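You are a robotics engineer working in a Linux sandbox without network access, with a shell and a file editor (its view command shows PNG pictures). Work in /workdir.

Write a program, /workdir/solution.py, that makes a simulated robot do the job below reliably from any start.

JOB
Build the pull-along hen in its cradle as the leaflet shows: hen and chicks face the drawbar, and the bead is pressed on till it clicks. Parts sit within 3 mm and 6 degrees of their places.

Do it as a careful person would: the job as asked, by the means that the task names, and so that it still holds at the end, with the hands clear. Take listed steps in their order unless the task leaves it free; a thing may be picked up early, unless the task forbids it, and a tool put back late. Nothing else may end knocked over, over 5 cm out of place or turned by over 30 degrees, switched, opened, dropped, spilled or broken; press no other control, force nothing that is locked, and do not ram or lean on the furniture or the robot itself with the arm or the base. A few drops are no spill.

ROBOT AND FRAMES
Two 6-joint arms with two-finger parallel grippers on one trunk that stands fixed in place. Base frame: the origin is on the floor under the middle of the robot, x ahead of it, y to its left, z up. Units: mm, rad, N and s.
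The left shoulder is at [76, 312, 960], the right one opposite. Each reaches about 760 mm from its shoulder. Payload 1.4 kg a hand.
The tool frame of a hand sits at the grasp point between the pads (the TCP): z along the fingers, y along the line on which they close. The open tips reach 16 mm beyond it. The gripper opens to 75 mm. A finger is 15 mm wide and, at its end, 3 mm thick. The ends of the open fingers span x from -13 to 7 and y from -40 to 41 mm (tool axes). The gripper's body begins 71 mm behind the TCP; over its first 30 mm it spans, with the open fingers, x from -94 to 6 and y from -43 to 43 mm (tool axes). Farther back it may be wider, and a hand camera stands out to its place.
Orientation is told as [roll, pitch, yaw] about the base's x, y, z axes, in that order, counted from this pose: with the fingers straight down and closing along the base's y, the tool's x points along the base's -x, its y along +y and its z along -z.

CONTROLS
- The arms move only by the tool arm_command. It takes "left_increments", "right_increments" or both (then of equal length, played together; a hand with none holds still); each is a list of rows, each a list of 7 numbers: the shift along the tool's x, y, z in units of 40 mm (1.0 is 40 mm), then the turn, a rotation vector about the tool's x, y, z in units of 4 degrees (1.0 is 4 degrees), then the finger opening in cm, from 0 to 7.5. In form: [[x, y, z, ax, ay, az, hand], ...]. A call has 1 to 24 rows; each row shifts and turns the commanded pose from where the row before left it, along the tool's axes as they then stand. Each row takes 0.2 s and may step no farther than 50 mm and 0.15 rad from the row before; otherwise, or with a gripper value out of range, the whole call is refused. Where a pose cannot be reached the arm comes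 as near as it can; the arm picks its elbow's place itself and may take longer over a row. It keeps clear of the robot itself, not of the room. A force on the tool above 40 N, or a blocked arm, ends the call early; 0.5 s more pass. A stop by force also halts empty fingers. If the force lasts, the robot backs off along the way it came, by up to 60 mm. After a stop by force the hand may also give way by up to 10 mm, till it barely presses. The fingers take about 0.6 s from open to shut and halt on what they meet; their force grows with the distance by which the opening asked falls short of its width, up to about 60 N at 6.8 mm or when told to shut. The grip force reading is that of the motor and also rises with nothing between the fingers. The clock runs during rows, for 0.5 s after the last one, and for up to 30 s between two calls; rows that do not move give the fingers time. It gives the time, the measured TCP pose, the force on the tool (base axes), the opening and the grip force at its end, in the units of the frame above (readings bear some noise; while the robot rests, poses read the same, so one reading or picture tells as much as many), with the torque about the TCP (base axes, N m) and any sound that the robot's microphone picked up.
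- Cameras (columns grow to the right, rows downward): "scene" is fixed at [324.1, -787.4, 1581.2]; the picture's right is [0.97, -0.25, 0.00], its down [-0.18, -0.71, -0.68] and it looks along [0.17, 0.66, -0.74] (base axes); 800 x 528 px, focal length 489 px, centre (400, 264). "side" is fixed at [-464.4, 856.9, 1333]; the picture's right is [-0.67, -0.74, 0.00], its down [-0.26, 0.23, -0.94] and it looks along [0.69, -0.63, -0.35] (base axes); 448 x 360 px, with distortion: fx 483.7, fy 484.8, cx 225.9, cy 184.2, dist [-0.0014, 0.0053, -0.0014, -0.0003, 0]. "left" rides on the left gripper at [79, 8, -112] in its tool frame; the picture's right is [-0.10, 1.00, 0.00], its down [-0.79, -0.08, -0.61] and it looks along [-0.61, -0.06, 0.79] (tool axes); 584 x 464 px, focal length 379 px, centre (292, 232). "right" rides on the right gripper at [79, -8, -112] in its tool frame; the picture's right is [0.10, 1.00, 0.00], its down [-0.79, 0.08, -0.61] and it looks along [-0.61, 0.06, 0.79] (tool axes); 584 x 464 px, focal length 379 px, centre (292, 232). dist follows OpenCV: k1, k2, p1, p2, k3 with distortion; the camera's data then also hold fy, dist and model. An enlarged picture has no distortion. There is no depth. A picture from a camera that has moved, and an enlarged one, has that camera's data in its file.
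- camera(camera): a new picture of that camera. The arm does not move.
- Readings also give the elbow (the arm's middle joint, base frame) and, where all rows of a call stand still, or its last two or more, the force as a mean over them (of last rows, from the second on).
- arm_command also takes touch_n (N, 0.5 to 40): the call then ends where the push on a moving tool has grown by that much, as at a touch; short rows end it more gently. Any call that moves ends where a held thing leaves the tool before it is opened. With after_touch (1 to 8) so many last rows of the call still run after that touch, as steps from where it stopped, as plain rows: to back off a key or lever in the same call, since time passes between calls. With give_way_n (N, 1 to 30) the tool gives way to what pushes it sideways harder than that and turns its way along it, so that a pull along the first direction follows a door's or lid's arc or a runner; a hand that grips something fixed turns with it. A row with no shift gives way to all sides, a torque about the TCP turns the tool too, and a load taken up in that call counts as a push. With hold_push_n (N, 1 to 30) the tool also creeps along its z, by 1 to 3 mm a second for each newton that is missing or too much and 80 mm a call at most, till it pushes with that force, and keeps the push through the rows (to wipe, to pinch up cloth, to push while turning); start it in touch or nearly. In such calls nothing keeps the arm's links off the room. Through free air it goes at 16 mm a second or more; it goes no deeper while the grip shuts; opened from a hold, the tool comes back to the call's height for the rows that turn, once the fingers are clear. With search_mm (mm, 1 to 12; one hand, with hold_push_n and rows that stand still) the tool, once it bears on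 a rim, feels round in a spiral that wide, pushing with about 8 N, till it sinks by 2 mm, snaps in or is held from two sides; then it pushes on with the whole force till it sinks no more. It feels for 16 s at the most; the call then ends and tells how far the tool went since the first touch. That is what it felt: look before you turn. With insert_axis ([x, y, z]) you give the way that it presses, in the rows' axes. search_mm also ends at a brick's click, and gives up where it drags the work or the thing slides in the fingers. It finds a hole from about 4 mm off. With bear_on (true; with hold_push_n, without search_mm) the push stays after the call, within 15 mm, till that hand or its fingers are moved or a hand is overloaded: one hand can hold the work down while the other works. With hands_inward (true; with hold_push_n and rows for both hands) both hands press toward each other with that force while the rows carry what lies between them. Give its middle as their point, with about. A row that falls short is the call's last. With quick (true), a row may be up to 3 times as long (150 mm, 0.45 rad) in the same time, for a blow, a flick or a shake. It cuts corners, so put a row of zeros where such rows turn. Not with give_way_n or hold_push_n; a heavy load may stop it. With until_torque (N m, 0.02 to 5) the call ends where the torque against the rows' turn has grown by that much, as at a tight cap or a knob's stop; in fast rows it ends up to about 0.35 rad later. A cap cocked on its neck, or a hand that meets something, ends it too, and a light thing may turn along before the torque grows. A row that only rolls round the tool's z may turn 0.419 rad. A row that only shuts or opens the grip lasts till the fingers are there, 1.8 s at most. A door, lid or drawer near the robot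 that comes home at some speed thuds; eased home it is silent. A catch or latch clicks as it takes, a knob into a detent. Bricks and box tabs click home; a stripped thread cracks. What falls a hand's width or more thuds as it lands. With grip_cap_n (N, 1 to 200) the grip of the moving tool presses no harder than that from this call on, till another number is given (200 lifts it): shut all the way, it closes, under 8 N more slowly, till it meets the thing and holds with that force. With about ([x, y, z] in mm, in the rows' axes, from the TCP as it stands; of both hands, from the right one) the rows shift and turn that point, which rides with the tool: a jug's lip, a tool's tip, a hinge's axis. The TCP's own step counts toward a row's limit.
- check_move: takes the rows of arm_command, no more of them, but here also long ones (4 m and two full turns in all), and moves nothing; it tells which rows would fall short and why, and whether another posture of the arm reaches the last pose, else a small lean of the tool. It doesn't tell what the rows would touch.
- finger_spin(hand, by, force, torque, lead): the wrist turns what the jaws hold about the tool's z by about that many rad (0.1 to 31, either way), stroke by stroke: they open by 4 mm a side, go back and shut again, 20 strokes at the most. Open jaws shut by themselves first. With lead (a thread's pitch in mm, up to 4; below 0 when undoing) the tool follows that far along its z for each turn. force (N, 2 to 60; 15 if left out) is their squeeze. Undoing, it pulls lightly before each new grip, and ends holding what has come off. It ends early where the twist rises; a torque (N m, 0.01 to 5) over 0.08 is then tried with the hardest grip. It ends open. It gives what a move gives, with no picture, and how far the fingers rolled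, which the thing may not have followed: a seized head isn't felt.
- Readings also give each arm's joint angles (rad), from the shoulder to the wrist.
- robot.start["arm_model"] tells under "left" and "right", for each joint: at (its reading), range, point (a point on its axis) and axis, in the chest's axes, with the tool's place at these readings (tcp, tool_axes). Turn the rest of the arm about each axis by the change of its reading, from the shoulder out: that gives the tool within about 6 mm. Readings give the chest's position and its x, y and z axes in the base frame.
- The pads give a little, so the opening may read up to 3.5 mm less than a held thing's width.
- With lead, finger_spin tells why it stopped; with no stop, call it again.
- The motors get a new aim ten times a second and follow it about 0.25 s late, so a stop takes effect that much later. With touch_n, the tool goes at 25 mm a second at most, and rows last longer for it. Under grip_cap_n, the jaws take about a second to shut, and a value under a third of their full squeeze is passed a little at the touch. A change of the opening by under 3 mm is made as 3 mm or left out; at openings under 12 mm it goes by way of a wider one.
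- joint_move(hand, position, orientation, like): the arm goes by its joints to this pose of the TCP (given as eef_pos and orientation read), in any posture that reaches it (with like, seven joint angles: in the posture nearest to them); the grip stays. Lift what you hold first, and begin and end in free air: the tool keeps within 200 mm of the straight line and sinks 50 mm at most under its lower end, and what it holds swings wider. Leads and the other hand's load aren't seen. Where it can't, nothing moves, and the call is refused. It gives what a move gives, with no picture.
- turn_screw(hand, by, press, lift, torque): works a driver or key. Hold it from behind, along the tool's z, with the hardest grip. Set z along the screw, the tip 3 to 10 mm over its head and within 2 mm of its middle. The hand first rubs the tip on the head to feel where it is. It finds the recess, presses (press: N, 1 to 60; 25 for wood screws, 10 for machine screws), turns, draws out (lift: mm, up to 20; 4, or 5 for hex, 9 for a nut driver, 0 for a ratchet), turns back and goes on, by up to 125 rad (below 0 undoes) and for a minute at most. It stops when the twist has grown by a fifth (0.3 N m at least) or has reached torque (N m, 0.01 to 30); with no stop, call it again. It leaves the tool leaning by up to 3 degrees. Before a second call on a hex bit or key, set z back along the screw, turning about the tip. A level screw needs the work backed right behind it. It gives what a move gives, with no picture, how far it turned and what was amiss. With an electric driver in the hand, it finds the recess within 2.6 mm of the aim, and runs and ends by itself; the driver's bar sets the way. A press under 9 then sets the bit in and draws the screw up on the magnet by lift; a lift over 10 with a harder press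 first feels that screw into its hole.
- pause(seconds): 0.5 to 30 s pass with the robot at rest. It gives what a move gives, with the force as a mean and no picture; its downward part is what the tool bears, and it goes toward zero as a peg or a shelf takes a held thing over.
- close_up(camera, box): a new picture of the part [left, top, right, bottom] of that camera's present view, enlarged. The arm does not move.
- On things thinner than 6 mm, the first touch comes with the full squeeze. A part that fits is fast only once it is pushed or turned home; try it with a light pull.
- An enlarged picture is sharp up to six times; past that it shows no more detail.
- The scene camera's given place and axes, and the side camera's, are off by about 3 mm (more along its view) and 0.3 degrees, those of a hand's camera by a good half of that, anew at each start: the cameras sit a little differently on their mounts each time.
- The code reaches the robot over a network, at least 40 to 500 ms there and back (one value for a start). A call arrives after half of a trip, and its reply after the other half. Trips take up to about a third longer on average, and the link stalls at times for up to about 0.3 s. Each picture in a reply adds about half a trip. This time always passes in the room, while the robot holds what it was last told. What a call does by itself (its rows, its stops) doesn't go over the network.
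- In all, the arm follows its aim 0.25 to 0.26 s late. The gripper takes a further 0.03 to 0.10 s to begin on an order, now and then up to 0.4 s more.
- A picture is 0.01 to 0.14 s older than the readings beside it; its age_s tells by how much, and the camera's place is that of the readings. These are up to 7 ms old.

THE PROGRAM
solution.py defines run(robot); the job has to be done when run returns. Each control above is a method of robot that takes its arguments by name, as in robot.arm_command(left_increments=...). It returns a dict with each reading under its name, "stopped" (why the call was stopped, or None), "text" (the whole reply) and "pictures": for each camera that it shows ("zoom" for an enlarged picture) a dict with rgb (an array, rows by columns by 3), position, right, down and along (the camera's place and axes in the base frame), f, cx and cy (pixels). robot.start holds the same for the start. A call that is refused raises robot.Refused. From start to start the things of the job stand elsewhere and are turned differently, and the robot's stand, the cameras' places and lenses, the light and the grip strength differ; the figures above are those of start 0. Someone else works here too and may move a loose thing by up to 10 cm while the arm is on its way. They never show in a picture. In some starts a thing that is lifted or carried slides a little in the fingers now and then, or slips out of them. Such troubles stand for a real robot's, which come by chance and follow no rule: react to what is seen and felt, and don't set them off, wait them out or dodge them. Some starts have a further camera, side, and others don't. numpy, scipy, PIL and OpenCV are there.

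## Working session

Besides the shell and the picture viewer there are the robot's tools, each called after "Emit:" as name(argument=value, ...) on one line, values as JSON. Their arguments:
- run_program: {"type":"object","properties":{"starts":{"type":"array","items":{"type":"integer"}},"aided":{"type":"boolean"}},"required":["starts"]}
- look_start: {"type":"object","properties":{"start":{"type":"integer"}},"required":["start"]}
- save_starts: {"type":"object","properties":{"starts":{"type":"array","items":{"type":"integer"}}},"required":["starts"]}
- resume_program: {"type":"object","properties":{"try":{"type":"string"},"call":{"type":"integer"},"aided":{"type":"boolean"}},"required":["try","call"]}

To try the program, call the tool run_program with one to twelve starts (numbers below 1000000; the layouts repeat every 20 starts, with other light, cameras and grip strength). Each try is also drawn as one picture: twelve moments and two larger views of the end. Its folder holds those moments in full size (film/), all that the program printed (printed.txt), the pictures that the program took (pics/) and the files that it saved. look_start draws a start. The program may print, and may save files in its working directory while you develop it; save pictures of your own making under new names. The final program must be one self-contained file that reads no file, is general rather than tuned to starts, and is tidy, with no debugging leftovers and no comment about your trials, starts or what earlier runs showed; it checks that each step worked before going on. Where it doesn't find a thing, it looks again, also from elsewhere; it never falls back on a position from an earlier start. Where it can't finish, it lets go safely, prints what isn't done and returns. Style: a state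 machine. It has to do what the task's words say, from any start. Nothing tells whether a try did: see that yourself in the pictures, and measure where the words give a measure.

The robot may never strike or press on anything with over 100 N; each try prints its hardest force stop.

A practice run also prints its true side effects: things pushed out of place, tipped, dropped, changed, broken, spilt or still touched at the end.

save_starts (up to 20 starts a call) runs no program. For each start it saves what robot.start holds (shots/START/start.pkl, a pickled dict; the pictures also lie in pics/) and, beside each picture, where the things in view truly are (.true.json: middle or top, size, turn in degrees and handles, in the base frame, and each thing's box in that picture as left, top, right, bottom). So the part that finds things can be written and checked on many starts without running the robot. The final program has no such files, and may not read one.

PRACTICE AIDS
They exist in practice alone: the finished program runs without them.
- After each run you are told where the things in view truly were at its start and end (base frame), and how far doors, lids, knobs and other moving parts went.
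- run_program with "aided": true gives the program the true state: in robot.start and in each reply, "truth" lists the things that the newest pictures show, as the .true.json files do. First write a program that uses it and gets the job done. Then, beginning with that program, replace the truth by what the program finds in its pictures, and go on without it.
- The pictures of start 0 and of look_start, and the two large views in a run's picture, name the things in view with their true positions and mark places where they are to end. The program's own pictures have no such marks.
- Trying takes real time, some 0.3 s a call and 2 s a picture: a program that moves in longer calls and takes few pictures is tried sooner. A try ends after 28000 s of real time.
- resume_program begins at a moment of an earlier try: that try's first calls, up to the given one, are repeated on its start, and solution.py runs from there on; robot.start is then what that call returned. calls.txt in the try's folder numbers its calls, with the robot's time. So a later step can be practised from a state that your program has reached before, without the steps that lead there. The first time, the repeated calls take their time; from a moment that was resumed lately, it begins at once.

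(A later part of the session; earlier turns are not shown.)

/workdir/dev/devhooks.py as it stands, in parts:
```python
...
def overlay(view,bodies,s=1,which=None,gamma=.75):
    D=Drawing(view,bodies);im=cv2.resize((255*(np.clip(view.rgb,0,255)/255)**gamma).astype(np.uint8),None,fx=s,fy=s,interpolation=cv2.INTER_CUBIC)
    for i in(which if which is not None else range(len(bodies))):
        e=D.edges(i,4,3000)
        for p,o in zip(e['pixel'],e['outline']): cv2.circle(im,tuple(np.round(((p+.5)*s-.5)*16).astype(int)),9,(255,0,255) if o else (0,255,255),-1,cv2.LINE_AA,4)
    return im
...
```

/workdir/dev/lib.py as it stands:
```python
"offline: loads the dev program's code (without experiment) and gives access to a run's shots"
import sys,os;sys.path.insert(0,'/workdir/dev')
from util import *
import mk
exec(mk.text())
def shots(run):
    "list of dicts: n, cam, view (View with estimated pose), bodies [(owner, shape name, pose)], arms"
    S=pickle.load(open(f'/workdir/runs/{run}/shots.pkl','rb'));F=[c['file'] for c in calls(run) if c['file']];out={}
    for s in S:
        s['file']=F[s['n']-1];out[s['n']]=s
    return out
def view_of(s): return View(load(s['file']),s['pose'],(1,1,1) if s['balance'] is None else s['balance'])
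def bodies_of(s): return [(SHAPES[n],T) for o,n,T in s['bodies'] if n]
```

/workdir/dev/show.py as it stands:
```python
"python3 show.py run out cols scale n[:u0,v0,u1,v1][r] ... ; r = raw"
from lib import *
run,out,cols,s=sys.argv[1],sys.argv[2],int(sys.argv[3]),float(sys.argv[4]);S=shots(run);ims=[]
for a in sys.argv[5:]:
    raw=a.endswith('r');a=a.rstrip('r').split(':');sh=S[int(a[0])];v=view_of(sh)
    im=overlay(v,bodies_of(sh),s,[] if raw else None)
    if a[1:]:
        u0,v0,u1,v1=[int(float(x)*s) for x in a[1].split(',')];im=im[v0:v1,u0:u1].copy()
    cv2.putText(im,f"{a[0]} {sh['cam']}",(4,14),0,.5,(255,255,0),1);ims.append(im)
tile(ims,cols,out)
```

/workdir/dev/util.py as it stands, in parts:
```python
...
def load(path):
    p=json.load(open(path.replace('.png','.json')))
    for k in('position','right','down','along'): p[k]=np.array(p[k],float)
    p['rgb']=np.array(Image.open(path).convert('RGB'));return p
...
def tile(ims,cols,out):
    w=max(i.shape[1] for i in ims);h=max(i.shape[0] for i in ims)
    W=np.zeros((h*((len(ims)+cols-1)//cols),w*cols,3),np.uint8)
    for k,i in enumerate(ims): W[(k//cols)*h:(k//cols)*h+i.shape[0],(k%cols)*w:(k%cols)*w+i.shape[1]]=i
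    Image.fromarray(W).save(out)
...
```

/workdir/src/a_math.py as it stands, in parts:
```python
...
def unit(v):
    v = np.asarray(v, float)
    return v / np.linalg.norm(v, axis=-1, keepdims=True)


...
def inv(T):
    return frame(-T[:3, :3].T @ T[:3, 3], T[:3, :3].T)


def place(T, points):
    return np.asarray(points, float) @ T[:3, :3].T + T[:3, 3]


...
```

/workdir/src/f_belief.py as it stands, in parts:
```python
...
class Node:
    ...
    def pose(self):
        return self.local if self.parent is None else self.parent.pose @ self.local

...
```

```bash
cd /workdir && sed -n '1029,1110p;1181,1226p' runs/011_start2/log.txt | sed -E 's/ +/ /g; s/\[ /[/g' | cut -c1-150 | grep -v -E 'chassis|tray'
```

```text
 -> bead left cost 1.9 grip w 23.0 dir [0.53 -0.11 -0.84]
== fetch [bead] call 728 pic 226 cpu 185
 #227 left bead exp 35 cnt 32 sup 1.00 d [-0.12 -0.28 -0.46 -0. 0.02 -1.4 ] sd [0.5 0.2 0.49] 
 #228 left bead exp 41 cnt 21 sup 0.54 d [-0.25 0.11 -0.49 0.02 0.04 0.53] sd [0.59 0.23 0.45] 
 #228 left bead exp 41 cnt 23 sup 0.57 d [-1.31 0.41 -0.28 0.01 0.02 0.31] sd [1.09 0.33 0.6 ] wide
FETCH: the bead is not where it was
== recover [bead] call 734 pic 228 cpu 186
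== choose [bead] call 734 pic 228 cpu 186
 -> bead left cost 2.0 grip w 23.0 dir [0.53 -0.12 -0.84]
== fetch [bead] call 734 pic 228 cpu 186
 #229 left bead exp 41 cnt 18 sup 0.49 d [-0.16 0.08 -0.28 0.01 0.02 0.41] sd [0.59 0.24 0.44] 
 #229 left bead exp 41 cnt 27 sup 0.73 d [-6.41 1.38 -0.11 0. 0.01 -0.76] sd [1.43 0.38 0.62] wide
 #230 left bead exp 41 cnt 27 sup 0.69 d [-0.09 -0.08 -0.17 -0. 0. -0.6 ] sd [1.48 0.4 0.65] 
 #230 left bead exp 41 cnt 25 sup 0.60 d [4.86 -1.09 -0.33 0.01 0.01 2.45] sd [1.2 0.34 0.67] wide
 settled 2.6999973189671658
 gap 21.2 width 23.0 moved [-1.81 0.33 -0.13 -0.03 -0.06 -0.05]
 #231 left bead exp 33 cnt 9 sup 0.27 d [-0.32 0.21 -0.87 -0.56 -2.09 -0.09] sd [1.16 0.79 0.67] 
 #231 left bead exp 33 cnt 15 sup 0.36 d [-10.2 2.88 0.06 0.06 0.11 -0.1 ] sd [2.98 1.13 1.02] wide
 in hand [0. 0. 0. 0. 0. 0.] 21.0
== route [bead] call 750 pic 231 cpu 186
 -> bead left cost 0.8 put bead [0. 0. 0. 0. 0. -12.]
== fit [bead] call 750 pic 231 cpu 186
 observer 0.4249076338497513
 #232 left bead exp 31 cnt 5 sup 0.16 d [0.08 0.06 -0.01 -0.05 0.22 -0.03] sd [0.79 0.64 0.53] 
 #232 left bead exp 31 cnt 18 sup 0.49 d [6.97 -2.95 -0.01 -0.11 0.18 -0.14] sd [1.51 0.9 0.82] wide
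 #233 right bead exp 35 cnt 8 sup 0.24 d [-0.45 -0.05 -0.04 0.13 -0.32 0. ] sd [0.58 1. 0.5 ] 
 #233 right bead exp 35 cnt 10 sup 0.21 d [8.43 -4.31 -0.09 -0.01 -0.02 0.03] sd [0.98 3.05 0.99] wide
 error [-17.93 10.13 24.19 0.19 -0.21 0. ]
FIT: the part is not seen
== recover [bead] call 757 pic 233 cpu 188
== route [bead] call 757 pic 233 cpu 188
 -> bead left cost 0.8 put bead [0. 0. 0. 0. 0. 0.]
== fit [bead] call 757 pic 233 cpu 188
 observer 0.4513862701911912
 #234 left bead exp 31 cnt 5 sup 0.16 d [0.04 -0.01 0.03 0.04 0.17 -0.02] sd [0.79 0.64 0.49] 
 #234 left bead exp 31 cnt 17 sup 0.47 d [7. -2.99 0.01 -0.06 0.14 -0.1 ] sd [1.51 0.9 0.82] wide
 #235 right bead exp 30 cnt 4 sup 0.14 d [-0.17 0. 0.03 -0.02 -0.27 -0.02] sd [0.54 0.92 0.47] 
 #235 right bead exp 30 cnt 13 sup 0.33 d [8.1 0.28 0.02 -0.05 -0.07 -0.07] sd [0.56 3.96 0.78] wide
 error [-18.03 9.95 24.22 0.27 -0.17 0. ]
FIT: the part is not seen
== recover [bead] call 761 pic 235 cpu 189
== route [bead] call 761 pic 235 cpu 189
 -> bead left cost 0.8 put bead [0. 0. 0. 0. 0. 0.]
== fit [bead] call 761 pic 235 cpu 189
 observer 0.4413640604371342
 #236 left bead exp 33 cnt 6 sup 0.19 d [0.12 0.12 0.07 -0.1 0.2 -0.03] sd [0.8 0.66 0.52] 
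 #236 left bead exp 33 cnt 14 sup 0.42 d [7.2 -3.2 -0.01 -0.05 0.02 -0.05] sd [1.53 0.93 0.83] wide
 #237 right bead exp 29 cnt 4 sup 0.14 d [-0.03 -0.06 -0.29 0.11 0.02 -0.01] sd [0.51 0.91 0.58] 
 #237 right bead exp 29 cnt 15 sup 0.38 d [8.14 -1.65 -0.03 -0.12 -0.1 -0.09] sd [0.53 4.12 0.82] wide
 error [-18.17 9.88 24.32 0.33 -0.14 0. ]
FIT: the part is not seen
== recover [bead] call 768 pic 237 cpu 191
 SAID heard: thud
== choose [bead] call 769 pic 237 cpu 191
 -> hen right cost 3.4 grip w 33.0 dir [0.71 -0.05 -0.71]
== fetch [hen] call 769 pic 237 cpu 193
 #238 right hen exp 226 cnt 209 sup 0.89 d [0.05 -0.15 0.17 -0.17 -0.22 -0.11] sd [0.28 0.12 0.12] 
 #239 right hen exp 162 cnt 141 sup 0.89 d [-0. -0.01 -0.03 0. -0.01 -0.06] sd [0.31 0.13 0.12] 
 settled 0.4540858239191917
 gap 32.1 width 33.042 moved [-0.38 -0.49 0.22 0.11 -0.12 0.01]
 #240 right hen exp 149 cnt 121 sup 0.88 d [0.23 -0.04 0.85 0.18 -0.58 -0.03] sd [0.4 0.16 0.14] 
 in hand [0.22 -0.03 0.79 0.18 -0.57 -0.03] 32.1
== route [hen] call 784 pic 240 cpu 194
 -> hen right cost 0.4 put hen [0. 0. 0. 0. 0. 0.]
== fit [hen] call 784 pic 240 cpu 194
 observer 0.7483151304330005
== fetch [right wing] call 849 pic 260 cpu 213
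 #261 right wing exp 25 cnt 25 sup 1.00 d [0.14 0.35 -0.14 -1.01 -0.43 -0.05] sd [0.28 0.56 0.67] 
 #262 right wing exp 41 cnt 35 sup 1.00 d [-0.25 0.34 -0.13 0.64 -0.05 0.07] sd [0.2 0.34 0.6 ] 
 settled 0.5159488397195197
 gap 9.4 width 10.000000000000018 moved [0.08 -0.42 0.56 -0.17 -0.12 -0.23]
 #263 right wing exp 59 cnt 47 sup 0.98 d [-0.4 -0.02 0.5 0.86 -1.29 0.29] sd [0.11 0.33 0.82] 
 in hand [-0.37 -0.04 0.38 0.82 -1.28 0.28] 9.4
== route [right wing] call 862 pic 263 cpu 214
 -> right wing left cost 25.9 grip w 10.0 dir [-0.04 -0.93 -0.37] MEET
== meet [right wing] call 862 pic 263 cpu 216
== fetch [right wing] call 863 pic 263 cpu 216
 #264 right wing exp 61 cnt 33 sup 0.89 d [0.48 -0.02 -0. 0.06 0.39 -0.39] sd [0.12 0.27 0.77] 
 #264 right left exp 55 cnt 37 sup 0.79 d [-2.08 0.13 1.58 -0.13 0.14 -0.19] sd [0.4 0.5 0.41] 
 #265 left wing exp 29 cnt 10 sup 0.33 d [0.55 -0.27 -0.8 -0.04 -0.14 0.05] sd [0.2 0.47 0.31] 
 #265 left wing exp 29 cnt 25 sup 0.96 d [2.27 -1.28 -1.95 2.58 2.11 -0.94] sd [0.54 2.18 0.53] wide
 #266 right wing exp 50 cnt 50 sup 0.93 d [-1.98 -0.9 -0.11 0.35 -1.74 0.37] sd [0.08 0.39 0.6 ] 
 #266 right left exp 73 cnt 11 sup 0.15 d [0.09 0.12 -0.1 -0.03 -0. 0.02] sd [0.51 0.24 0.38] 
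 #267 left wing exp 33 cnt 29 sup 0.97 d [-1.15 0.07 0.24 0.09 0.04 -0.16] sd [0.17 0.64 0.31] 
 settled 0.3165466655113254
 gap 9.7 width 10.000000000000004 moved [0.13 -0.38 0.64 0.16 -0.03 -0.31]
 #268 left wing exp 20 cnt 12 sup 0.75 d [-0.22 0.16 0.53 0.81 0.11 -0.03] sd [0.69 1.13 0.74] 
 #268 left wing exp 20 cnt 12 sup 0.75 d [-0.31 0.15 0.74 0.35 0.15 -0.3 ] sd [0.95 2.16 1.2 ] wide
 #269 right wing exp 30 cnt 30 sup 1.00 d [0.7 0.29 -0.06 -0.19 -0.29 0.54] sd [0.13 0.49 0.66] 
 in hand [0.1 0.39 0.41 0.76 -0.04 0.58] 9.7
== route [right wing] call 881 pic 269 cpu 217
 -> right wing right cost 18.8 grip w 35.6 dir [-0.84 0.5 -0.19] MEET
== meet [right wing] call 881 pic 269 cpu 219
== fetch [right wing] call 883 pic 269 cpu 220
 #270 left wing exp 17 cnt 2 sup 0.12 d [-0.03 0.01 -0.05 -0.04 0.04 -0.02] sd [0.27 0.7 0.52] 
 #270 left wing exp 17 cnt 8 sup 0.42 d [-0. -0.09 -0.8 1.4 0.26 -2.31] sd [0.88 2.68 0.96] wide
 #270 left right exp 48 cnt 6 sup 0.12 d [0.03 -0.69 0.28 -0.08 0.03 0.03] sd [0.57 0.31 0.65] 
 #271 right wing exp 32 cnt 24 sup 0.73 d [1.28 -0.79 0.74 0.28 0.02 0.24] sd [0.48 0.76 0.25] 
 #271 right wing exp 32 cnt 33 sup 1.00 d [2.64 -2.55 2.28 -0.66 -1.25 -5.06] sd [1.08 2.19 0.34] wide
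 #272 left wing exp 22 cnt 4 sup 0.19 d [-0.38 -0.58 -0.06 -0.16 0.12 0.01] sd [0.32 1.53 0.7 ] 
 #272 left wing exp 22 cnt 14 sup 0.58 d [-2.28 -0.8 -2.57 -2.61 3.01 3.54] sd [0.91 2.83 0.44] wide
 #272 left right exp 56 cnt 2 sup 0.04 d [-0.01 -0.07 -0.03 0.03 -0. -0.05] sd [0.59 0.35 0.65] 
 #273 right wing exp 47 cnt 35 sup 0.80 d [0.16 3.12 0.07 -0.45 -0.2 1.15] sd [0.91 1.39 0.19] 
 #273 right wing exp 47 cnt 43 sup 0.90 d [-3.8 -1.94 0.39 -3.43 0.43 -0.46] sd [0.84 1.36 0.13] wide
 settled 2.2038406204124756
 gap 38.0 width 35.580172494817646 moved [0.33 0.87 -0.17 -0.29 0.1 -0.05]
FETCH: the wing is not held as planned
== recover [right wing] call 900 pic 273 cpu 220
== route [right wing] call 900 pic 273 cpu 220
 -> right wing right cost 17.8 grip w 35.6 dir [0.09 0.85 -0.52] MEET
```

```bash
cd /workdir/dev && python3 show.py 011_start2 /tmp/a.png 3 1 229 230 231r 232r 233r 235r
```

```text
(no output)
```

View /tmp/a.png

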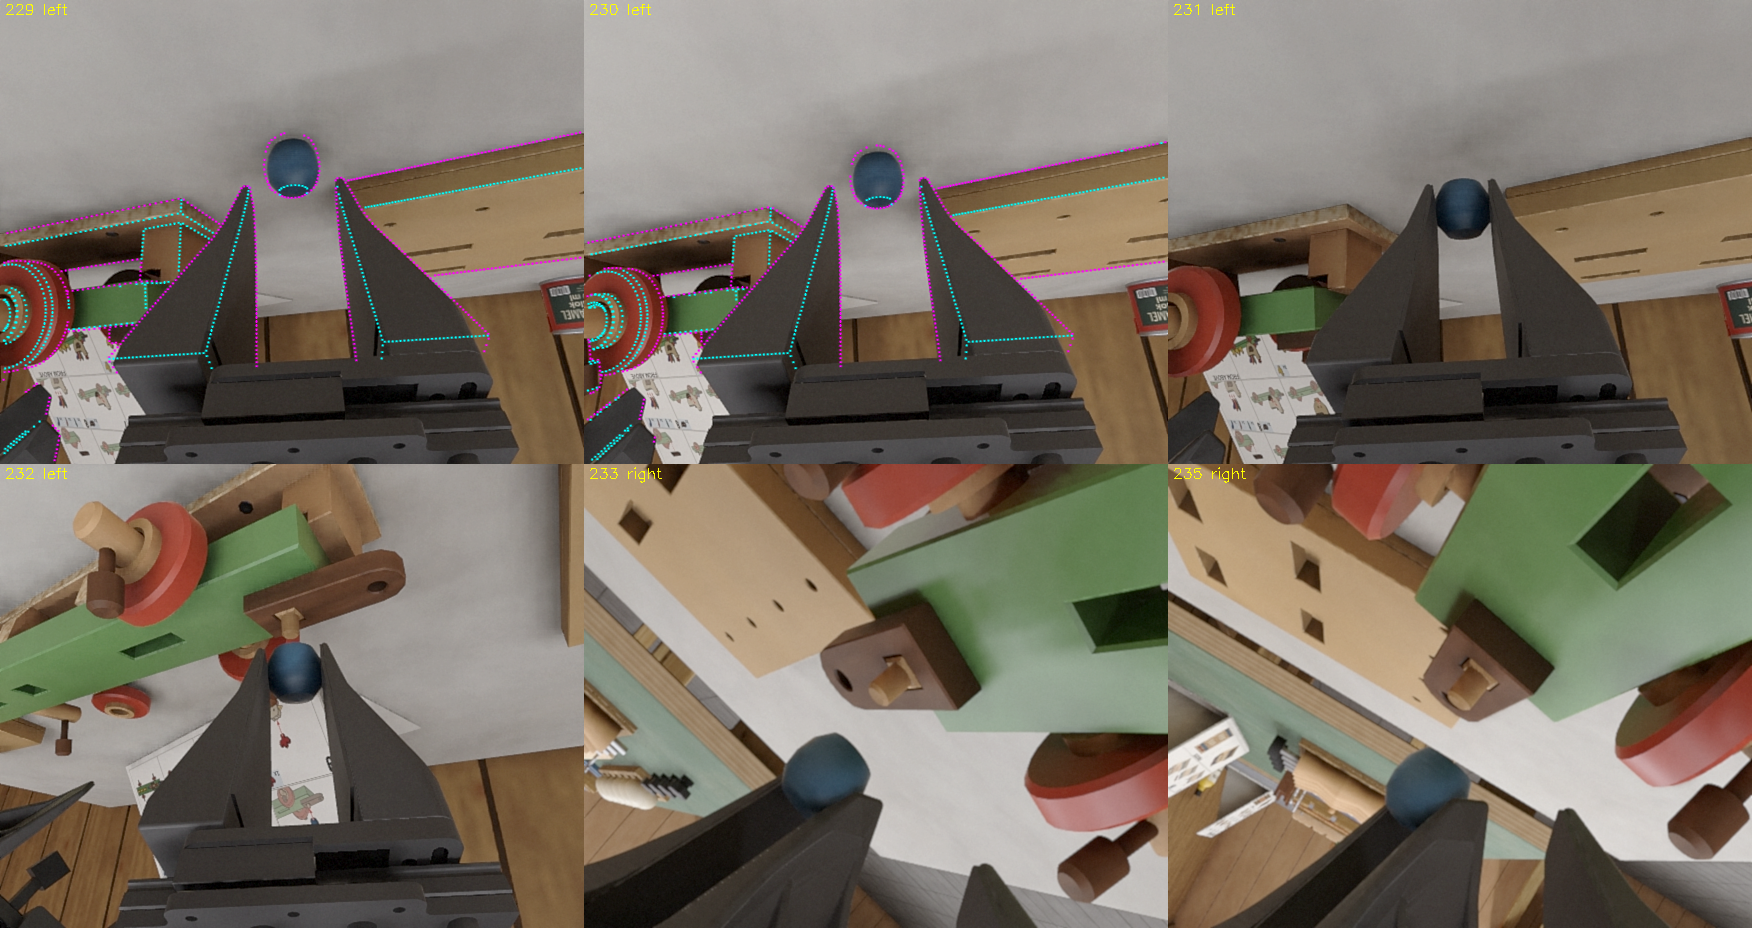

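```bash
cd /workdir && python3 dev/brief.py 011_start2 'front left linchpin left cost 1.8' 2600; echo; echo ======; python3 dev/brief.py 011_start0 'rear right linchpin' 5000
```

```text
front left linchpin left cost 1.8 grip w 13 dir [0.6 -0.1 -0.8] 
FETCH c560 p172  gap 12 width 13 moved [-0.7 0.3 -0.1 -0.1 0.1 0]  in hand [0.1 0 0.1 0.3 0.9 0] 12 
 -> front left linchpin left cost 0.5 put front left linchpin [0 0 0 0 0 12] 
FIT c577 p175  obs 0.8  E[-2.5 -4.0 50 1.5 -3.6 0]  E[0.3 1.1 26 -1.6 0.5 0]  ent [0 0.2 2.8]  E[-0.2 0 20 -0.4 2.5 0]  E[-0.8 0 24 0 0.4 0]  ent [0.3 0.5 3.9]  E[0.9 0.3 21 0.2 0.4 0]  E[1.3 -0.6 24 0 0.4 0]  ent [1.5 0 4.8]  E[3.4 0.1 21 0.2 -0.1 0]  E[-0.8 0.6 23 0.5 0.4 0]  ent [0.8 0.4 2.4]  E[0.1 0.4 17 -0.1 -0.4 0]  E[0.6 0.9 25 0 0 0]  ent [1.0 -0.5 4.7]  E[1.6 0.8 20 -0.2 -0.3 0]  E[-0.6 -0.7 24 -0.1 0.1 0]  ent [-0.2 -0.3 2.7]  E[0.1 -0.5 17 0.2 -0.1 0] in [0.9 0.4 4.8] in [1.5 0.4 7.1]  E[1.2 -0.4 12 0.3 -0.4 0]  E[1.8 -0.3 12 0.4 -0.1 0]  E[3.1 -0.2 11 0.4 0 0] 
CHECK c676 p207  E[2.2 -0.5 11 -0.1 5.6 0] 
 -> drawbar left cost 7.6 grip w 25 dir [0 -0.6 -0.8] 
FETCH c678 p209  gap 24 width 25 moved [0.4 0.6 0.5 -0.1 0.3 -0.2]  in hand [0 0.2 -0.2 -0.4 0.7 0.1] 24 
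 -> drawbar left cost 3.5 put drawbar  
FIT c693 p212  obs 0.8  E[11 13 43 -3.3 1.3 4.2]  E[1.4 0.3 27 1.3 -3.3 -0.2]  ent [-1.8 0.1 -2.3]  E[-1.3 0.8 11 -0.3 -0.3 -0.2] in [-0.8 -0.2 -0.7] in [-0.3 -0.3 -0.2] in [-0.3 -1.1 2.0]  E[0.2 -0.4 2.0 -0.8 -0.8 0.3]  E[0.1 -0.7 1.7 -1.4 -0.5 0.3]  E[0.2 -0.7 1.8 -1.9 -0.5 0.4] 
CHECK c726 p224  E[0.4 0.1 0.8 0.3 -1.2 0] 
 -> bead left cost 1.9 grip w 23 dir [0.5 -0.1 -0.8] 
FETCH c728 p226 !#228l:bead FETCH: the bead is not where it was 
RECOVER c734 p228 
 -> bead left cost 2.0 grip w 23 dir [0.5 -0.1 -0.8] 
FETCH c734 p228 !#230l:bead  gap 21 width 23 moved [-1.8 0.3 -0.1 0 -0.1 -0.1] !#231l:bead  in hand [0 0 0 0 0 0] 21 
 -> bead left cost 0.8 put bead [0 0 0 0 0 -12] 
FIT c750 p231  obs 0.4 !#232l:bead !#233r:bead  E[-18 10 24 0.2 -0.2 0] FIT: the part is not seen 
RECOVER c757 p233 
 -> bead left cost 0.8 put bead  
FIT c757 p233  obs 0.5 !#234l:bead !#235r:bead  E[-18 9.9 24 0.3 -0.2 0] FIT: the part is not seen 
RECOVER c761 p235 
 -> bead left cost 0.8 put bead  
FIT c761 p235  obs 0.4 !#236l:bead !#237r:bead  E[-18 9.9 24 0.3 -0.1 0] FIT: the part is not seen 
RECOVER c768 p237  SAID heard: thud 
 -> hen right cost 3.4 grip w 33 dir [0.7 -0.1 -0.7] 
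FETCH c769 p237  gap 32 width 33 moved [-0.4 -0.5 0.2 0.1 -0.1 0]  in hand [0.2 0 0.8 0.2 -0.6 0] 32 
 -> hen right cost 0.4 put hen  
FIT c784 p240  obs 0.7 !#242l:chassis  E[11 -5.4 34 6.4 2.0 -3.4]  E[0.8 -1.5 21 -0.1 0.1 -0.1]  ent [0.9 0 2.4]  E[1.4 -1.6 14 0 0.4 0.3]  E[0.2 -0.7 20 0 0.3 0]  ent [0.2 -0.1 2.5]  E[0.3 -0.8 14 0.2 0 0]  E[0.5

======
rear right linchpin right cost 19 grip w 13 dir [0.6 0.5 -0.6] 
FETCH c256 p87  gap 12 width 13 moved [-1.8 -0.3 -0.1 0.1 -0.2 -0.2]  in hand [1.0 0.2 3.5 -0.7 2.4 0.1] 12 
 -> rear right linchpin right cost 18 put rear right linchpin [0 0 6.0 0 0 -24] 
FIT c274 p90  obs 0.8  E[-11 -0.9 51 0.1 -2.0 0] !#93r:pin  E[0.8 1.1 23 0.9 -0.3 0]  E[-1.4 -0.1 25 -0.7 0.8 0] !#97r:pin  E[-0.5 -1.0 24 0.1 -0.1 0]  ent [1.1 0.4 4.5] !#99r:chassis !#99r:pin  E[0 -0.3 21 0.3 -6.3 0] FIT: the part is not seen 
RECOVER c308 p100 
 -> rear right linchpin right cost 19 put rear right linchpin [0 0 0 0 0 24] 
FIT c309 p100  obs 0.4 !#102l:chassis  E[-25 -12 26 -0.1 3.2 0]  E[-2.4 1.0 21 -0.6 4.9 0] !#105r:pin  E[-0.9 0.5 23 -0.1 0.7 0]  ent [2.4 0.1 3.6] !#107r:pin !#108l:chassis  E[0.9 -0.8 20 1.0 -1.1 0]  E[-0.5 -0.8 22 -0.4 1.1 0]  ent [0.5 -0.1 4.1] !#111r:pin !#112l:chassis  E[0.7 0.1 20 0.6 -0.9 0] !#114l:chassis  E[0.3 -0.6 24 0.5 -0.4 0]  ent [2.7 -0.1 4.0] !#115r:pin !#116l:chassis  E[3.8 0.2 20 -0.6 -0.4 0] !#118l:chassis  E[-1.9 0.7 23 -0.2 0.8 0]  ent [1.6 0.2 3.4] !#119r:pin !#120l:chassis  E[0.7 -0.2 20 0.7 -1.2 0] !#122l:chassis  E[0.2 1.1 25 -0.4 0.6 0]  ent [0.4 0.4 3.3] !#123r:pin !#124l:chassis  E[0.1 0.9 18 0.1 0 0] !#125r:pin !#126l:chassis  E[0 1.1 17 -0.6 3.8 0] !#127r:chassis !#128l:chassis  E[-1.4 -1.2 24 0.1 0.8 0]  ent [0.4 -1.0 0.9] !#129r:pin  E[0.9 -0.3 17 -0.6 0.1 0] FIT: the pin does not go in 
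RECOVER c409 p130 
 -> rear right linchpin right cost 20 put rear right linchpin [0 0 0 -0.8 2.4 -36] 
FIT c409 p130  obs 0.7 !#132l:chassis  E[-17 -11 49 0.5 5.0 0] !#133r:pin  E[-0.7 -0.3 27 0 0.5 0]  E[-1.1 -1.3 22 0.1 2.9 0] FIT: the part is not seen 
RECOVER c425 p136 
 -> rear right linchpin right cost 19 put rear right linchpin [0 0 3.0 0 0 36] 
FIT c425 p136  obs 0.3 !#138l:chassis  E[-8.5 7.8 31 1.1 1.7 0] !#140l:chassis  E[0.7 -1.2 24 0 0 0]  ent [3.6 1.1 4.7] !#142l:chassis  E[3.2 2.2 20 0.1 -1.5 0] !#144l:chassis  E[-1.3 -0.2 23 -0.5 0.1 0]  ent [2.9 0.2 4.4] !#146l:chassis  E[3.0 0.1 20 0.2 -1.1 0] !#148l:chassis  E[-0.1 -0.3 22 -0.6 0.4 0]  ent [1.9 0.6 4.5] !#150l:chassis  E[3.5 -0.1 20 0.4 -0.8 0] !#152l:chassis  E[-2.1 0.8 23 -0.2 0.7 0]  ent [0.1 -0.1 1.5] !#154l:chassis  E[-1.4 0 16 0.3 -0.7 0] in [2.1 1.1 4.3] in [4.2 2.1 7.7] !#156l:chassis  E[3.3 2.0 14 0.6 -1.3 0] FIT: the part is not seen 
RECOVER c492 p156 
 -> rear left linchpin left cost 3.0 grip w 13 dir [0.9 -0.1 -0.5] 
FETCH c494 p156  gap 12 width 13 moved [-0.1 0.1 -0.1 0.2 0 0]  in hand [0.2 0.2 -0.4 0 0.2 0] 12 
 -> rear left linchpin left cost 1.3 put rear left linchpin [0 0 0 0 0 12] 
FIT c511 p159  obs 0.8  E[7.0 -6.2 57 -2.3 -0.8 0]  E[-0.6 1.2 22 0.5 0.3 0]  ent [0.4 0.8 2.4]  E[1.4 0.1 17 -0.1 1.0 0]  E[0.8 0.3 24 0.4 0.4 0]  ent [0 0.1 1.8]  E[0.9 -0.6 17 -0.3 -0.1 0]  E[2.8 -0.7 29 0.1 0 0]  ent [0.1 -0.3 3.6]  E[0.5 -0.1 17 -0.2 -0.4 0]  E[-1.0 -2.0 27 -0.3 0.1 0]  ent [1.5 -1.5 3.5]  E[0.4 -1.7 18 -0.2 -0.2 0]  E[1.4 -2.0 31 -0.6 -0.6 0]  ent [-0.1 -0.5 3.1]  E[0.4 0.5 17 -0.3 -0.3 0]  E[0.3 -0.7 24 0.1 -0.1 0]  ent [1.4 -1.3 3.0]  E[0.9 -2.2 19 -0.5 -0.5 0] FIT: the pin does not go in 
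RECOVER c599 p185 
 -> rear left linchpin left cost 1.1 put rear left linchpin [0 0 0 0 0 -12] 
FIT c599 p185  obs 0.3  E[-0.2 -2.0 21 -0.5 -2.4 0]  E[-0.9 0.3 24 -1.3 0.9 0]  ent [-0.1 0.6 2.4]  E[0 -0.1 18 0.7 -0.6 0]  E[-0.1 0.8 18 0.5 -1.8 0]  E[0.9 -0.4 26 -0.5 -0.5 0]  ent [-0.2 -2.1 2.4]  E[0.2 -2.5 20 -0.5 1.9 0]  E[1.1 0.3 26 -0.5 0.2 0]  ent [0.4 -0.5 3.2]  E[0.7 0.5 18 0.7 -0.3 0]  E[-0.5 -1.1 22 -0.7 -0.4 0]  E[-1.6 0.6 24 1.0 -0.1 0]  ent [0 0.1 2.5]  E[-0.6 0.2 18 0 0.5 0]  E[0.2 1.9 24 0.4 0 0]  ent [0.8 -1.2 3.2]  E[0.3 -0.6 18 -0.3 -0.2 0]  E[0.2 -0.7 25 0.4 0 0]  ent [1.3 -0.3 3.0]  E[0.3 -0.6 18 -0.4 -0.4 0] FIT: the pin does not go in 
RECOVER c698 p215 
 -> rear left linchpin left cost 2.4 put rear left linchpin [0 0 0 0 0 12] 
FIT c698 p215  obs 0.4 !#217r:chassis  E[-0.1 -0.2 19 0.3 0.4 0]  E[1.0 0.1 24 0.1 0.3 0]  ent [0.2 -0.3 3.5]  E[1.7 -0.9 18 -0.5 -0.6 0]  E[-0.7 0.5 24 0.2 0.8 0]  ent [0 -1.2 4.7]  E[0.2 -0.8 19 -0.1 0.2 0]  E[0.2 -0.3 23 0.3 0.2 0]  ent [0.2 0.3 1.7]  E[1.1 0 17 -0.1 -0.1 0]  E[0.1 1.0 23 0.1 0 0]  ent [1.3 0.5 3.6]  E[0.6 -0.2 19 -0.3 -0.1 0]  E[0.1 1.4 24 0 0 0]  ent [1.1 -0.4 1.5]  E[1.1 0 17 -0.1 -0.1 0] in [1.8 -1.4 6.0]  E[1.8 -0.8 16 -0.5 -0.5 0]  E[2.5 -1.1 15 -1.0 -0.1 0]  E[2.5 -1.0 15 -1.0 0.4 0] 
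CHECK c790 p243 !#244l:pin  E[0 0 0 0 0 0] CHECK: the part is not seen 
RECOVER c792 p245 
 -> front right linchpin left cost 8.1 grip w 13 dir [0.6 -0.1 -0.8] 
FETCH c792 p245  gap 12 width 13 moved [0.9 0 -0.1 0 0.2 0]  in hand [0.7 0.3 1.4 0.6 0.6 -0.1] 12 
 -> front right linchpin left cost 11 put front right linchpin [0 0 6.0 0.5 2.5 24] 
FIT c809 p248  obs 0.4 !#250r:chassis  E[4.6 23 24 -0.1 1.9 0] !#252r:chassis  E[0.5 1.9 25 0.2 2.4 0]  ent [-0.3 0.3 2.4] !#254r:chassis  E[-0.8 0.5 17 0 1.8 0] !#256r:chassis  E[-1.0 0.1 21 -1.3 1.0 0] !#258r:chassis  E[0.7 1.0 26 1.2 3.
```

```bash
cd /workdir && ls runs/011_start0 runs/011_start2 | head -40; python3 - <<'E'
import pickle,numpy as np
np.set_printoptions(precision=2,suppress=True,linewidth=200)
P=pickle.load(open('dev/params.pkl','rb'))
for k in('ch','axle','post','cradle','wheel','pin','barh','bead','slot_hen','slot_chick','ten_feather','ten_comb','ten_chick','ten_hen','sock','flat','wingx','henx'): print(k,np.array(P[k]).round(2).tolist())
E
```

```text
runs/011_start0:
calls.pkl
calls.txt
film
film.png
log.txt
pics
printed.txt
shots.pkl
solution.py

runs/011_start2:
calls.pkl
calls.txt
film
film.png
log.txt
pics
printed.txt
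shots.pkl
solution.py
ch [28.96, 174.84, -174.9, 21.91, 1.01]
axle [108.0, -107.96, -10.91, 8.01, 72.88, 1.88, 63.5, 3.3]
post [154.83, 9.95, 9.66, 4.02, 19.94, 1.03]
cradle [31.28, 194.47, -57.22, -48.38, 19.35, 186.8, 161.74, -14.37, 24.0, -62.0, 8.0, 38.0, -10.0]
wheel [28.0, 6.96, 1.99, 14.07, 12.02, 0.3, 8.52, 1.25]
pin [6.49, 19.19, 34.23, 2.02, 3.01, 0.96, 0.99]
barh [8.86, 0.3, 10.86, 0.3, 42.26, 4.05, 0.3]
bead [[6.0, 0.0], [9.5, 3.0], [11.0, 7.5], [11.5, 12.0], [11.0, 16.5], [9.5, 21.0], [6.0, 24.0]]
slot_hen [65.86, 13.29, 42.6, 0.85]
slot_chick [-49.96, -98.98, -147.98, 14.57, 18.46, 0.87]
ten_feather [11.01, 14.0, 1.5, 2.0]
ten_comb [11.37, 10.94, 1.41, 1.92]
ten_chick [17.22, 15.63, 1.46, 1.8]
ten_hen [41.5, 16.0, 1.5, 2.0, 6.2]
sock [37.99, -3.35, -20.78, -38.79, 10.8]
flat [4.88, 0.67]
wingx [5.0, 1.0, 13.0, 4.3, 0.5]
henx [10.38, 5.3, 0.92, 17.99, -8.05, 46.55, 3.5, 25.01, 1.25, 45.09, 105.01, 2.99]
```

```bash
cd /workdir/dev && python3 show.py 011_start2 /tmp/a.png 3 1 179 181 199 201 207 209r
```

```text
(no output)
```

View /tmp/a.png

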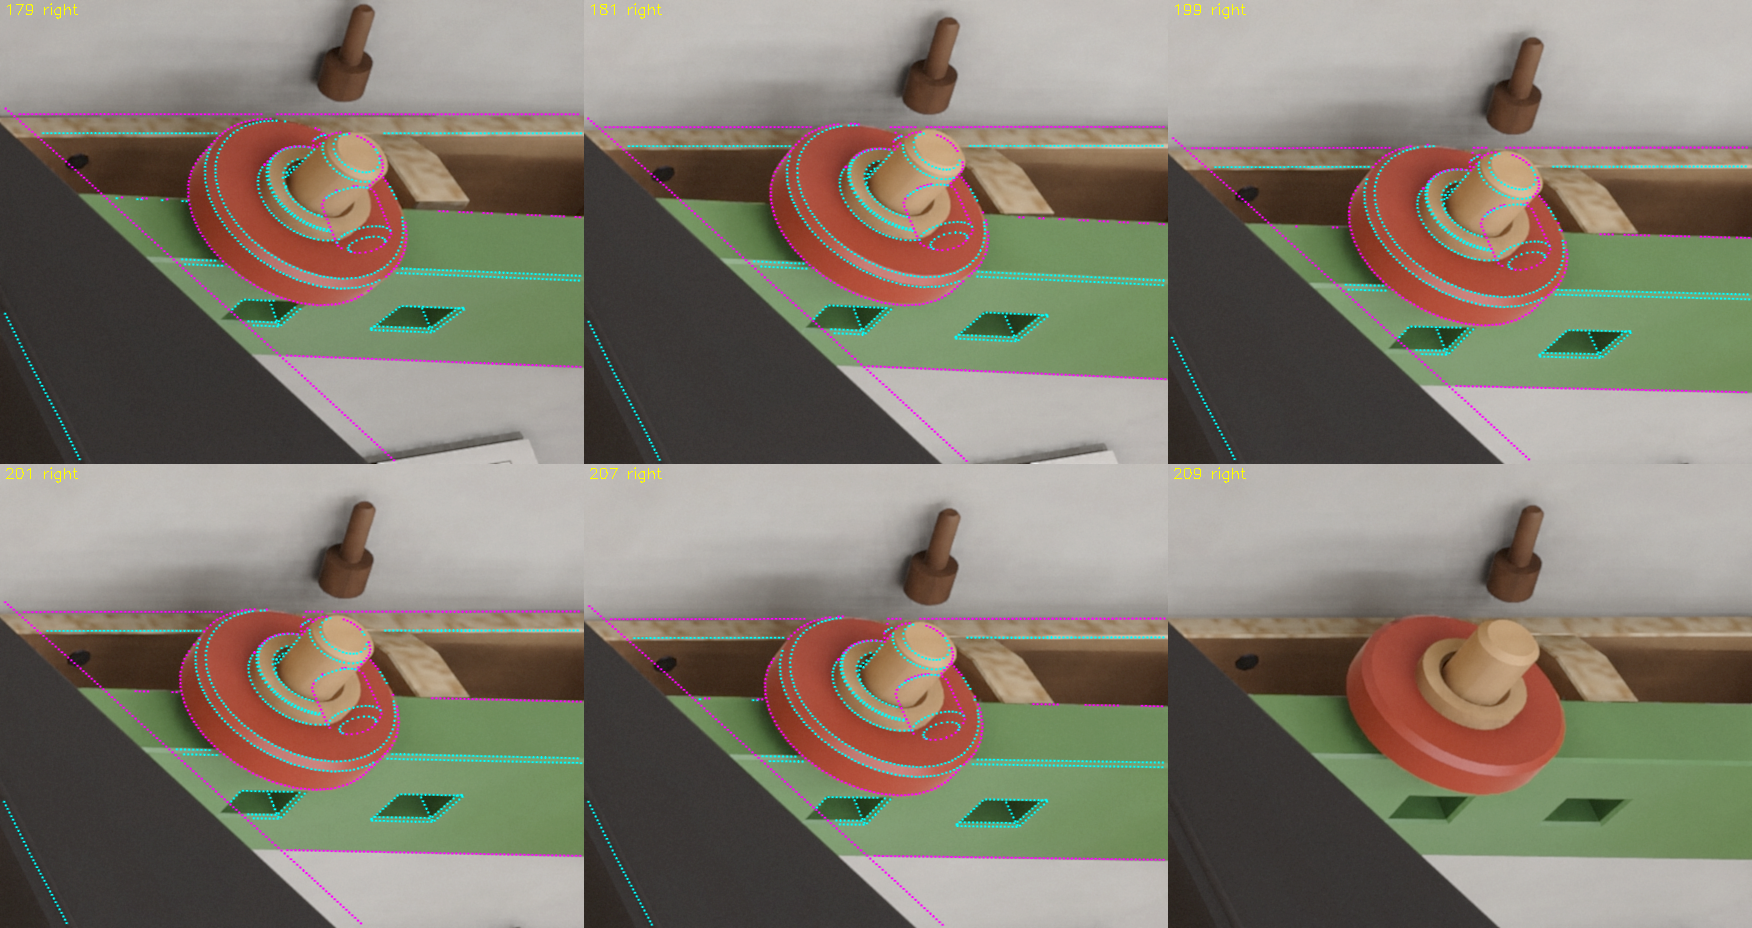

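```bash
cd /workdir/dev && cat refit.py opt.py rec.py mk.py util.py | cut -c1-220; cat ../runs/011_start2/printed.txt | head -20; head -5 ../runs/011_start2/calls.txt | cut -c1-200
```

```text
"refit shapes from the shots of runs: refit([(run,[shot numbers])],free)"
from opt import *
r=np.radians
def gather(sets):
    views=[];cams={};poses={'fixed':[frame(),frame(),[1e-3]*3+[1e-5]*3]};meta=[]
    for run,ns,*skip in sets:
        S=shots(run);last={}
        for n in ns:
            if n not in S: continue
            s=S[n];v=view_of(s);cams[run,n]=[frame(),[1,1,1,r(.2),r(.2),r(.2)] if s['cam']!='scene' else [3,3,5,r(.3),r(.3),r(.3)]];views.append((v,(run,n),v.pose.copy()));B=[]
            for i,(o,k,T) in enumerate(s['bodies']):
                if not k or (skip and (k,n) in skip[0]): continue
                if o in('left','right'):
                    if o==s['cam']: B.append((k,'fixed',T))
                    continue
                held=any(np.linalg.norm(place(T,SHAPES[k].middle)-a['pose'][:3,3])<(70 if k=='hen' else 28) and a['gap']<60 for a in s['arms'].values()) and k not in('chassis','cradle','tray1','tray2')
                if i not in last or held or last[i][1] or apart(poses[last[i][0]][1],T)[0]>2 or apart(poses[last[i][0]][1],T)[1]>2:
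                    key=(run,i,n);poses[key]=[T,T,[1,1,.1,1e-4,1e-4,r(.5)] if k in('tray1','tray2','cradle') else [1,1,1,r(2),r(2),r(2)]]
                else: key=last[i][0]
                last[i]=(key,held);B.append((k,key,frame()))
            meta.append(B)
    return views,cams,poses,meta
def show(views,cams,poses,meta,P,keys,cols=3,s=1):
    Sh={n:make(n,P) for n in SHAPES};ims=[]
    for key in keys:
        i=[v[1] for v in views].index(key);v,ck,base=views[i];v.pose=base@cams[ck][0];im=overlay(v,[(Sh[s],poses[k][0]@T) for s,k,T in meta[i]],gamma=.7);ims.append(cv2.resize(im,(584,int(584*im.shape[0]/im.shape[1]))))
    tile(ims,cols,'/tmp/a.png')
from lib import *
import scipy.sparse as sp
DEP={'chassis':['ch','slot_hen','slot_chick','axle','post'],'cradle':['cradle'],'wheel':['wheel'],'pin':['pin'],'bar':['bar','barh'],'teal':['teal','ten_feather','flat'],'orange':['orange','ten_feather','flat'],'blue':['
def save(P,f='params.pkl'): pickle.dump(P,open(f,'wb'))
def optimise(P,views,cams,poses,bodies_of,sched,free,shape_sigma=1.5,P0=None,sig={}):
    """views: list of (View, camkey, basepose); cams: key->[delta frame, sigma6]; poses: key->[T, T0, sigma6]; bodies_of(view idx,P)->list of (shape name, pose key, local T)"""
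    P0=P0 or {k:v.copy() for k,v in P.items()}
    cols={};n=0
    for k in free: cols['P',k]=n;n+=P[k].size
    for k in cams: cols['C',k]=n;n+=6
    for k in poses: cols['T',k]=n;n+=6
    for reach,blur,width in sched:
        names=set(b[0] for i in range(len(views)) for b in bodies_of(i,P));S={s:make(s,P) for s in names}
        dV={}
        for s in names:
            dV[s]=[]
            for k in DEP.get(s,[]):
                if k in free:
                    for j in range(P[k].size):
                        Q=dict(P);Q[k]=P[k].copy();Q[k].flat[j]+=.01;d=(make(s,Q).points-S[s].points)/.01
                        if np.abs(d).max()>1e-6: dV[s].append((cols['P',k]+j,d))
        Js=[];Ws=[];Ss=[];own=[]
        for i,(v,ck,base) in enumerate(views):
            v.pose=base@cams[ck][0];B=bodies_of(i,P);W=[(S[s],poses[k][0]@T) for s,k,T in B];D=Drawing(v,W)
            dL=[]
            for k in('lay2','layw'):
                if k in free:
                    for j in range(P[k].size):
                        Q=dict(P);Q[k]=P[k].copy();Q[k].flat[j]+=1;dL.append((cols['P',k]+j,[b[2][:3,3]-a[2][:3,3] for a,b in zip(B,bodies_of(i,Q))]))
            for b,(s,k,T) in enumerate(B):
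                if s in('palm','fingerA','fingerB') and 'finger' not in free: continue
                e=D.edges(b,6,500)
                if len(e['pixel'])<3: continue
                if width>2.5:
                    e={kk:x[e['outline']] for kk,x in e.items()}
                    if len(e['pixel'])<3: continue
                wh,sc=edge_candidates(v,e,reach,blur);J=np.zeros((len(wh),n),np.float32)
                r=motion_rows(v,W[b][1],e);ab=S[s].edges[e['edge']]
                for c,d in dV[s]: J[:,c]=((d[ab[:,0]]*(1-e['share'][:,None])+d[ab[:,1]]*e['share'][:,None])*r[:,:3]).sum(1)
                for c,d in dL: J[:,c]=r[:,:3]@(T[:3,:3].T@d[b])
                J[:,cols['T',k]:cols['T',k]+6]=motion_rows(v,poses[k][0],dict(e,point=place(T,e['point'])))
                J[:,cols['C',ck]:cols['C',ck]+6]=-motion_rows(v,v.pose,dict(e,point=place(inv(v.pose)@W[b][1],e['point'])))
                Js.append(sp.csr_matrix(J));Ws.append(wh);Ss.append(sc);own+=[s]*len(wh)
        J=sp.vstack(Js).tocsr().astype(float);wh=np.vstack(Ws);sc=np.vstack(Ss);own=np.array(own)
        pri=np.zeros(n);r0=np.zeros(n)
        for k in free: c=cols['P',k];pri[c:c+P[k].size]=1/(shape_sigma*(3 if k in('cradle','tray1','tray2','lay2') else 1))**2;r0[c:c+P[k].size]=(P0[k]-P[k]).ravel()
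        for k in sig: c=cols['P',k];pri[c:c+P[k].size]=1/np.broadcast_to(sig[k],P[k].shape).ravel()**2
        for k,(d,s) in cams.items(): c=cols['C',k];pri[c:c+6]=1/np.array(s)**2;r0[c:c+6]=offset(d,frame())
        for k,(T,T0,s) in poses.items(): c=cols['T',k];pri[c:c+6]=1/np.array(s)**2;r0[c:c+6]=offset(T,T0)
        x=np.zeros(n)
        for wd in np.geomspace(max(width,reach*.6),width,6):
            m,w=match(wh,sc,J@x,wd);w=w/(.5*wd+.7)**2*.5
            H=(J.T@sp.diags(w)@J).toarray()+np.diag(pri);x=x+np.linalg.solve(H,J.T@(w*m)+pri*(r0-x))
        m,w=match(wh,sc,J@x,1.5)
        print(reach,width,' '.join(f'{s}:{np.mean((np.abs(m)<1)[own==s]):.2f}' for s in sorted(names) if (own==s).any()),flush=True)
        for k in free: c=cols['P',k];P[k]=P[k]+x[c:c+P[k].size].reshape(P[k].shape)
        for k in cams: c=cols['C',k];cams[k][0]=nudged(cams[k][0],x[c:c+6])
        for k in poses: c=cols['T',k];poses[k][0]=nudged(poses[k][0],x[c:c+6])
    return P


class Recorder:
    """dev only: logs all calls"""
    def __init__(self, robot):
        self.robot = robot; self.start = robot.start; self.Refused = robot.Refused; self.log = []; self.npic = 0; self.tag = ''
        self.log.append(('start', {}, self.strip(robot.start), '', 0))
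    def strip(self, r):
        o = {k: v for k, v in r.items() if k != 'pictures'}
        o['pictures'] = {c: {k: v for k, v in p.items() if k != 'rgb'} for c, p in r.get('pictures', {}).items()}
        return o
    def __getattr__(self, name):
        def call(**kw):
            import time; t0 = time.time(); r = getattr(self.robot, name)(**kw); r['wall'] = time.time() - t0; r['clock'] = time.time()
            if r.get('pictures'): self.npic += 1
            self.log.append((name, kw, self.strip(r), self.tag, self.npic))
            return r
        return call
    def save(self):
        import pickle
        pickle.dump(self.log, open('calls.pkl', 'wb'))
"python3 dev/mk.py exp.py : builds a dev solution.py"
import sys,pickle,os,numpy as np
os.chdir('/workdir')
import glob
def text(extra=()):
    mid=sorted(f[9:] for f in glob.glob('/workdir/src/[i-z]_*.py'))
    P=pickle.load(open('/workdir/dev/params.pkl','rb'));R=lambda f:open('/workdir/'+f).read()
    ps='\nP={'+','.join(f'{k!r}:np.array({np.round(v,3).tolist()})' for k,v in P.items())+'}\n'
    m=R('dev/models.py').replace('FING=','FING0=')
    return ''.join(map(R,['src/a_math.py','src/b_kin.py','src/c_shape.py']))+ps+m+''.join(map(R,['dev/devparts.py','src/e_vision.py','src/f_belief.py','src/g_arm.py','src/h_cell.py',*mid,'dev/rec.py','dev/devhooks.py',*e
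if __name__=='__main__':
    t=text(sys.argv[1:]);compile(t,'solution.py','exec');open('solution.py','w').write(t)
import json,glob,pickle,numpy as np,cv2
from PIL import Image
np.set_printoptions(precision=2,suppress=True,linewidth=200)
NAMES=['ch0','ch1','ch2','ch3','hen','bar','fa','fb','wa','wb','ca','cb','wh','pin']
def load(path):
    p=json.load(open(path.replace('.png','.json')))
    for k in('position','right','down','along'): p[k]=np.array(p[k],float)
    p['rgb']=np.array(Image.open(path).convert('RGB'));return p
def zoom(st,n): return load(sorted(glob.glob(f'/workdir/runs/006_start{st}/pics/*_zoom.png'))[NAMES.index(n)])
def proj(p,P):
    q=np.asarray(P,float)-p['position'];z=q@p['along']
    return np.stack([p['cx']+p['f']*(q@p['right'])/z,p['cy']+p['f']*(q@p['down'])/z],-1)
def back(p,uv,O,n):
    uv=np.atleast_2d(uv);d=np.outer((uv[:,0]-p['cx'])/p['f'],p['right'])+np.outer((uv[:,1]-p['cy'])/p['f'],p['down'])+p['along']
    t=((np.asarray(O)-p['position'])@n)/(d@n);return p['position']+d*t[:,None]
def rect(p,O,a,b,ar,br,s=6,grid=10,gamma=.8):
    A=np.arange(ar[0],ar[1],1/s);B=np.arange(br[1],br[0],-1/s)
    P=np.asarray(O)+A[None,:,None]*np.asarray(a)+B[:,None,None]*np.asarray(b)
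    uv=(proj(p,P)-.5).astype(np.float32)
    im=cv2.remap(p['rgb'],uv[...,0],uv[...,1],cv2.INTER_CUBIC)
    im=(255*(im/255.)**gamma).astype(np.uint8);o=im.copy()
    for x in range(int(np.ceil(ar[0]/grid))*grid,int(ar[1])+1,grid):
        u=int(round((x-ar[0])*s));cv2.line(o,(u,0),(u,im.shape[0]),(0,255,255),1)
    for y in range(int(np.ceil(br[0]/grid))*grid,int(br[1])+1,grid):
        v=int(round((br[1]-y)*s));cv2.line(o,(0,v),(im.shape[1],v),(0,255,255),1)
    im=cv2.addWeighted(im,.72,o,.28,0)
    for x in range(int(np.ceil(ar[0]/grid))*grid,int(ar[1])+1,grid): cv2.putText(im,str(x),(int((x-ar[0])*s)+2,12),0,.38,(255,255,0),1)
    for y in range(int(np.ceil(br[0]/grid))*grid,int(br[1])+1,grid): cv2.putText(im,str(y),(2,int((br[1]-y)*s)-2),0,.38,(255,255,0),1)
    return im
def tile(ims,cols,out):
    w=max(i.shape[1] for i in ims);h=max(i.shape[0] for i in ims)
    W=np.zeros((h*((len(ims)+cols-1)//cols),w*cols,3),np.uint8)
    for k,i in enumerate(ims): W[(k//cols)*h:(k//cols)*h+i.shape[0],(k%cols)*w:(k%cols)*w+i.shape[1]]=i
    Image.fromarray(W).save(out)
def truth(st):
    d={}
    for x in json.load(open(f'/workdir/shots/{st%20}/pics/000_scene.true.json'))['things']: d.setdefault(x['name'],[]).append(x)
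    return d
def Rz(a):
    a=np.radians(a);return np.array([[np.cos(a),-np.sin(a),0],[np.sin(a),np.cos(a),0],[0,0,1]])
import sys;sys.path.insert(0,'/workdir/src')
def calls(run):
    "list of (name, kw, reply, tag, picture-with-rgb or None)"
    log=pickle.load(open(f'/workdir/runs/{run}/calls.pkl','rb'));files=[f for f in sorted(glob.glob(f'/workdir/runs/{run}/pics/*.png'),key=lambda f:int(f.split('/')[-1].split('_')[0])) if not f.split('/')[-1].startswith(
    out=[];k=0;last=None
    for name,kw,r,tag,n in log:
        if 'left_eef_pos' in r: last=r
        f=None
        if name in('camera','close_up'): f=files[k];k+=1
        out.append(dict(name=name,kw=kw,r=r,state=last,tag=tag,file=f))
    return out
1 4.0 s arm_command
2 4.1 s camera
3 6.6 s arm_command
4 6.7 s camera
5 9.3 s arm_command
```

```bash
cd /workdir/dev && python3 show.py 011_start2 /tmp/a.png 4 4 230r:240,125,345,225 231r:240,160,345,260 2>/dev/null; python3 - <<'E'
from lib import *
S=shots('011_start2');ims=[]
for n,s,box in((230,5,(245,130,345,230)),(232,5,(245,160,345,260)),(233,3,(160,230,327,397)),(235,3,(180,245,347,412))):
    v=view_of(S[n]);im=overlay(v,[],s,[],gamma=.6);u0,v0,u1,v1=[x*s for x in box];ims.append(im[v0:v1,u0:u1].copy())
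    b=[T for o,k,T in S[n]['bodies'] if k=='bead'][0];p=place(inv(v.pose),b[:3,3]);print(n,v.f/p[2]*s,'px/mm', 'elev',np.degrees(np.arcsin(unit(v.pose[:3,3]-b[:3,3])@b[:3,2])))
tile(ims,4,'/tmp/a.png')
E
```

```text
230 11.391527355830933 px/mm elev 31.1657818151625
232 12.701239991255331 px/mm elev 27.773369133421443
233 10.167855475000009 px/mm elev 17.598370689012715
235 10.171030985670551 px/mm elev 11.449627749735187
```

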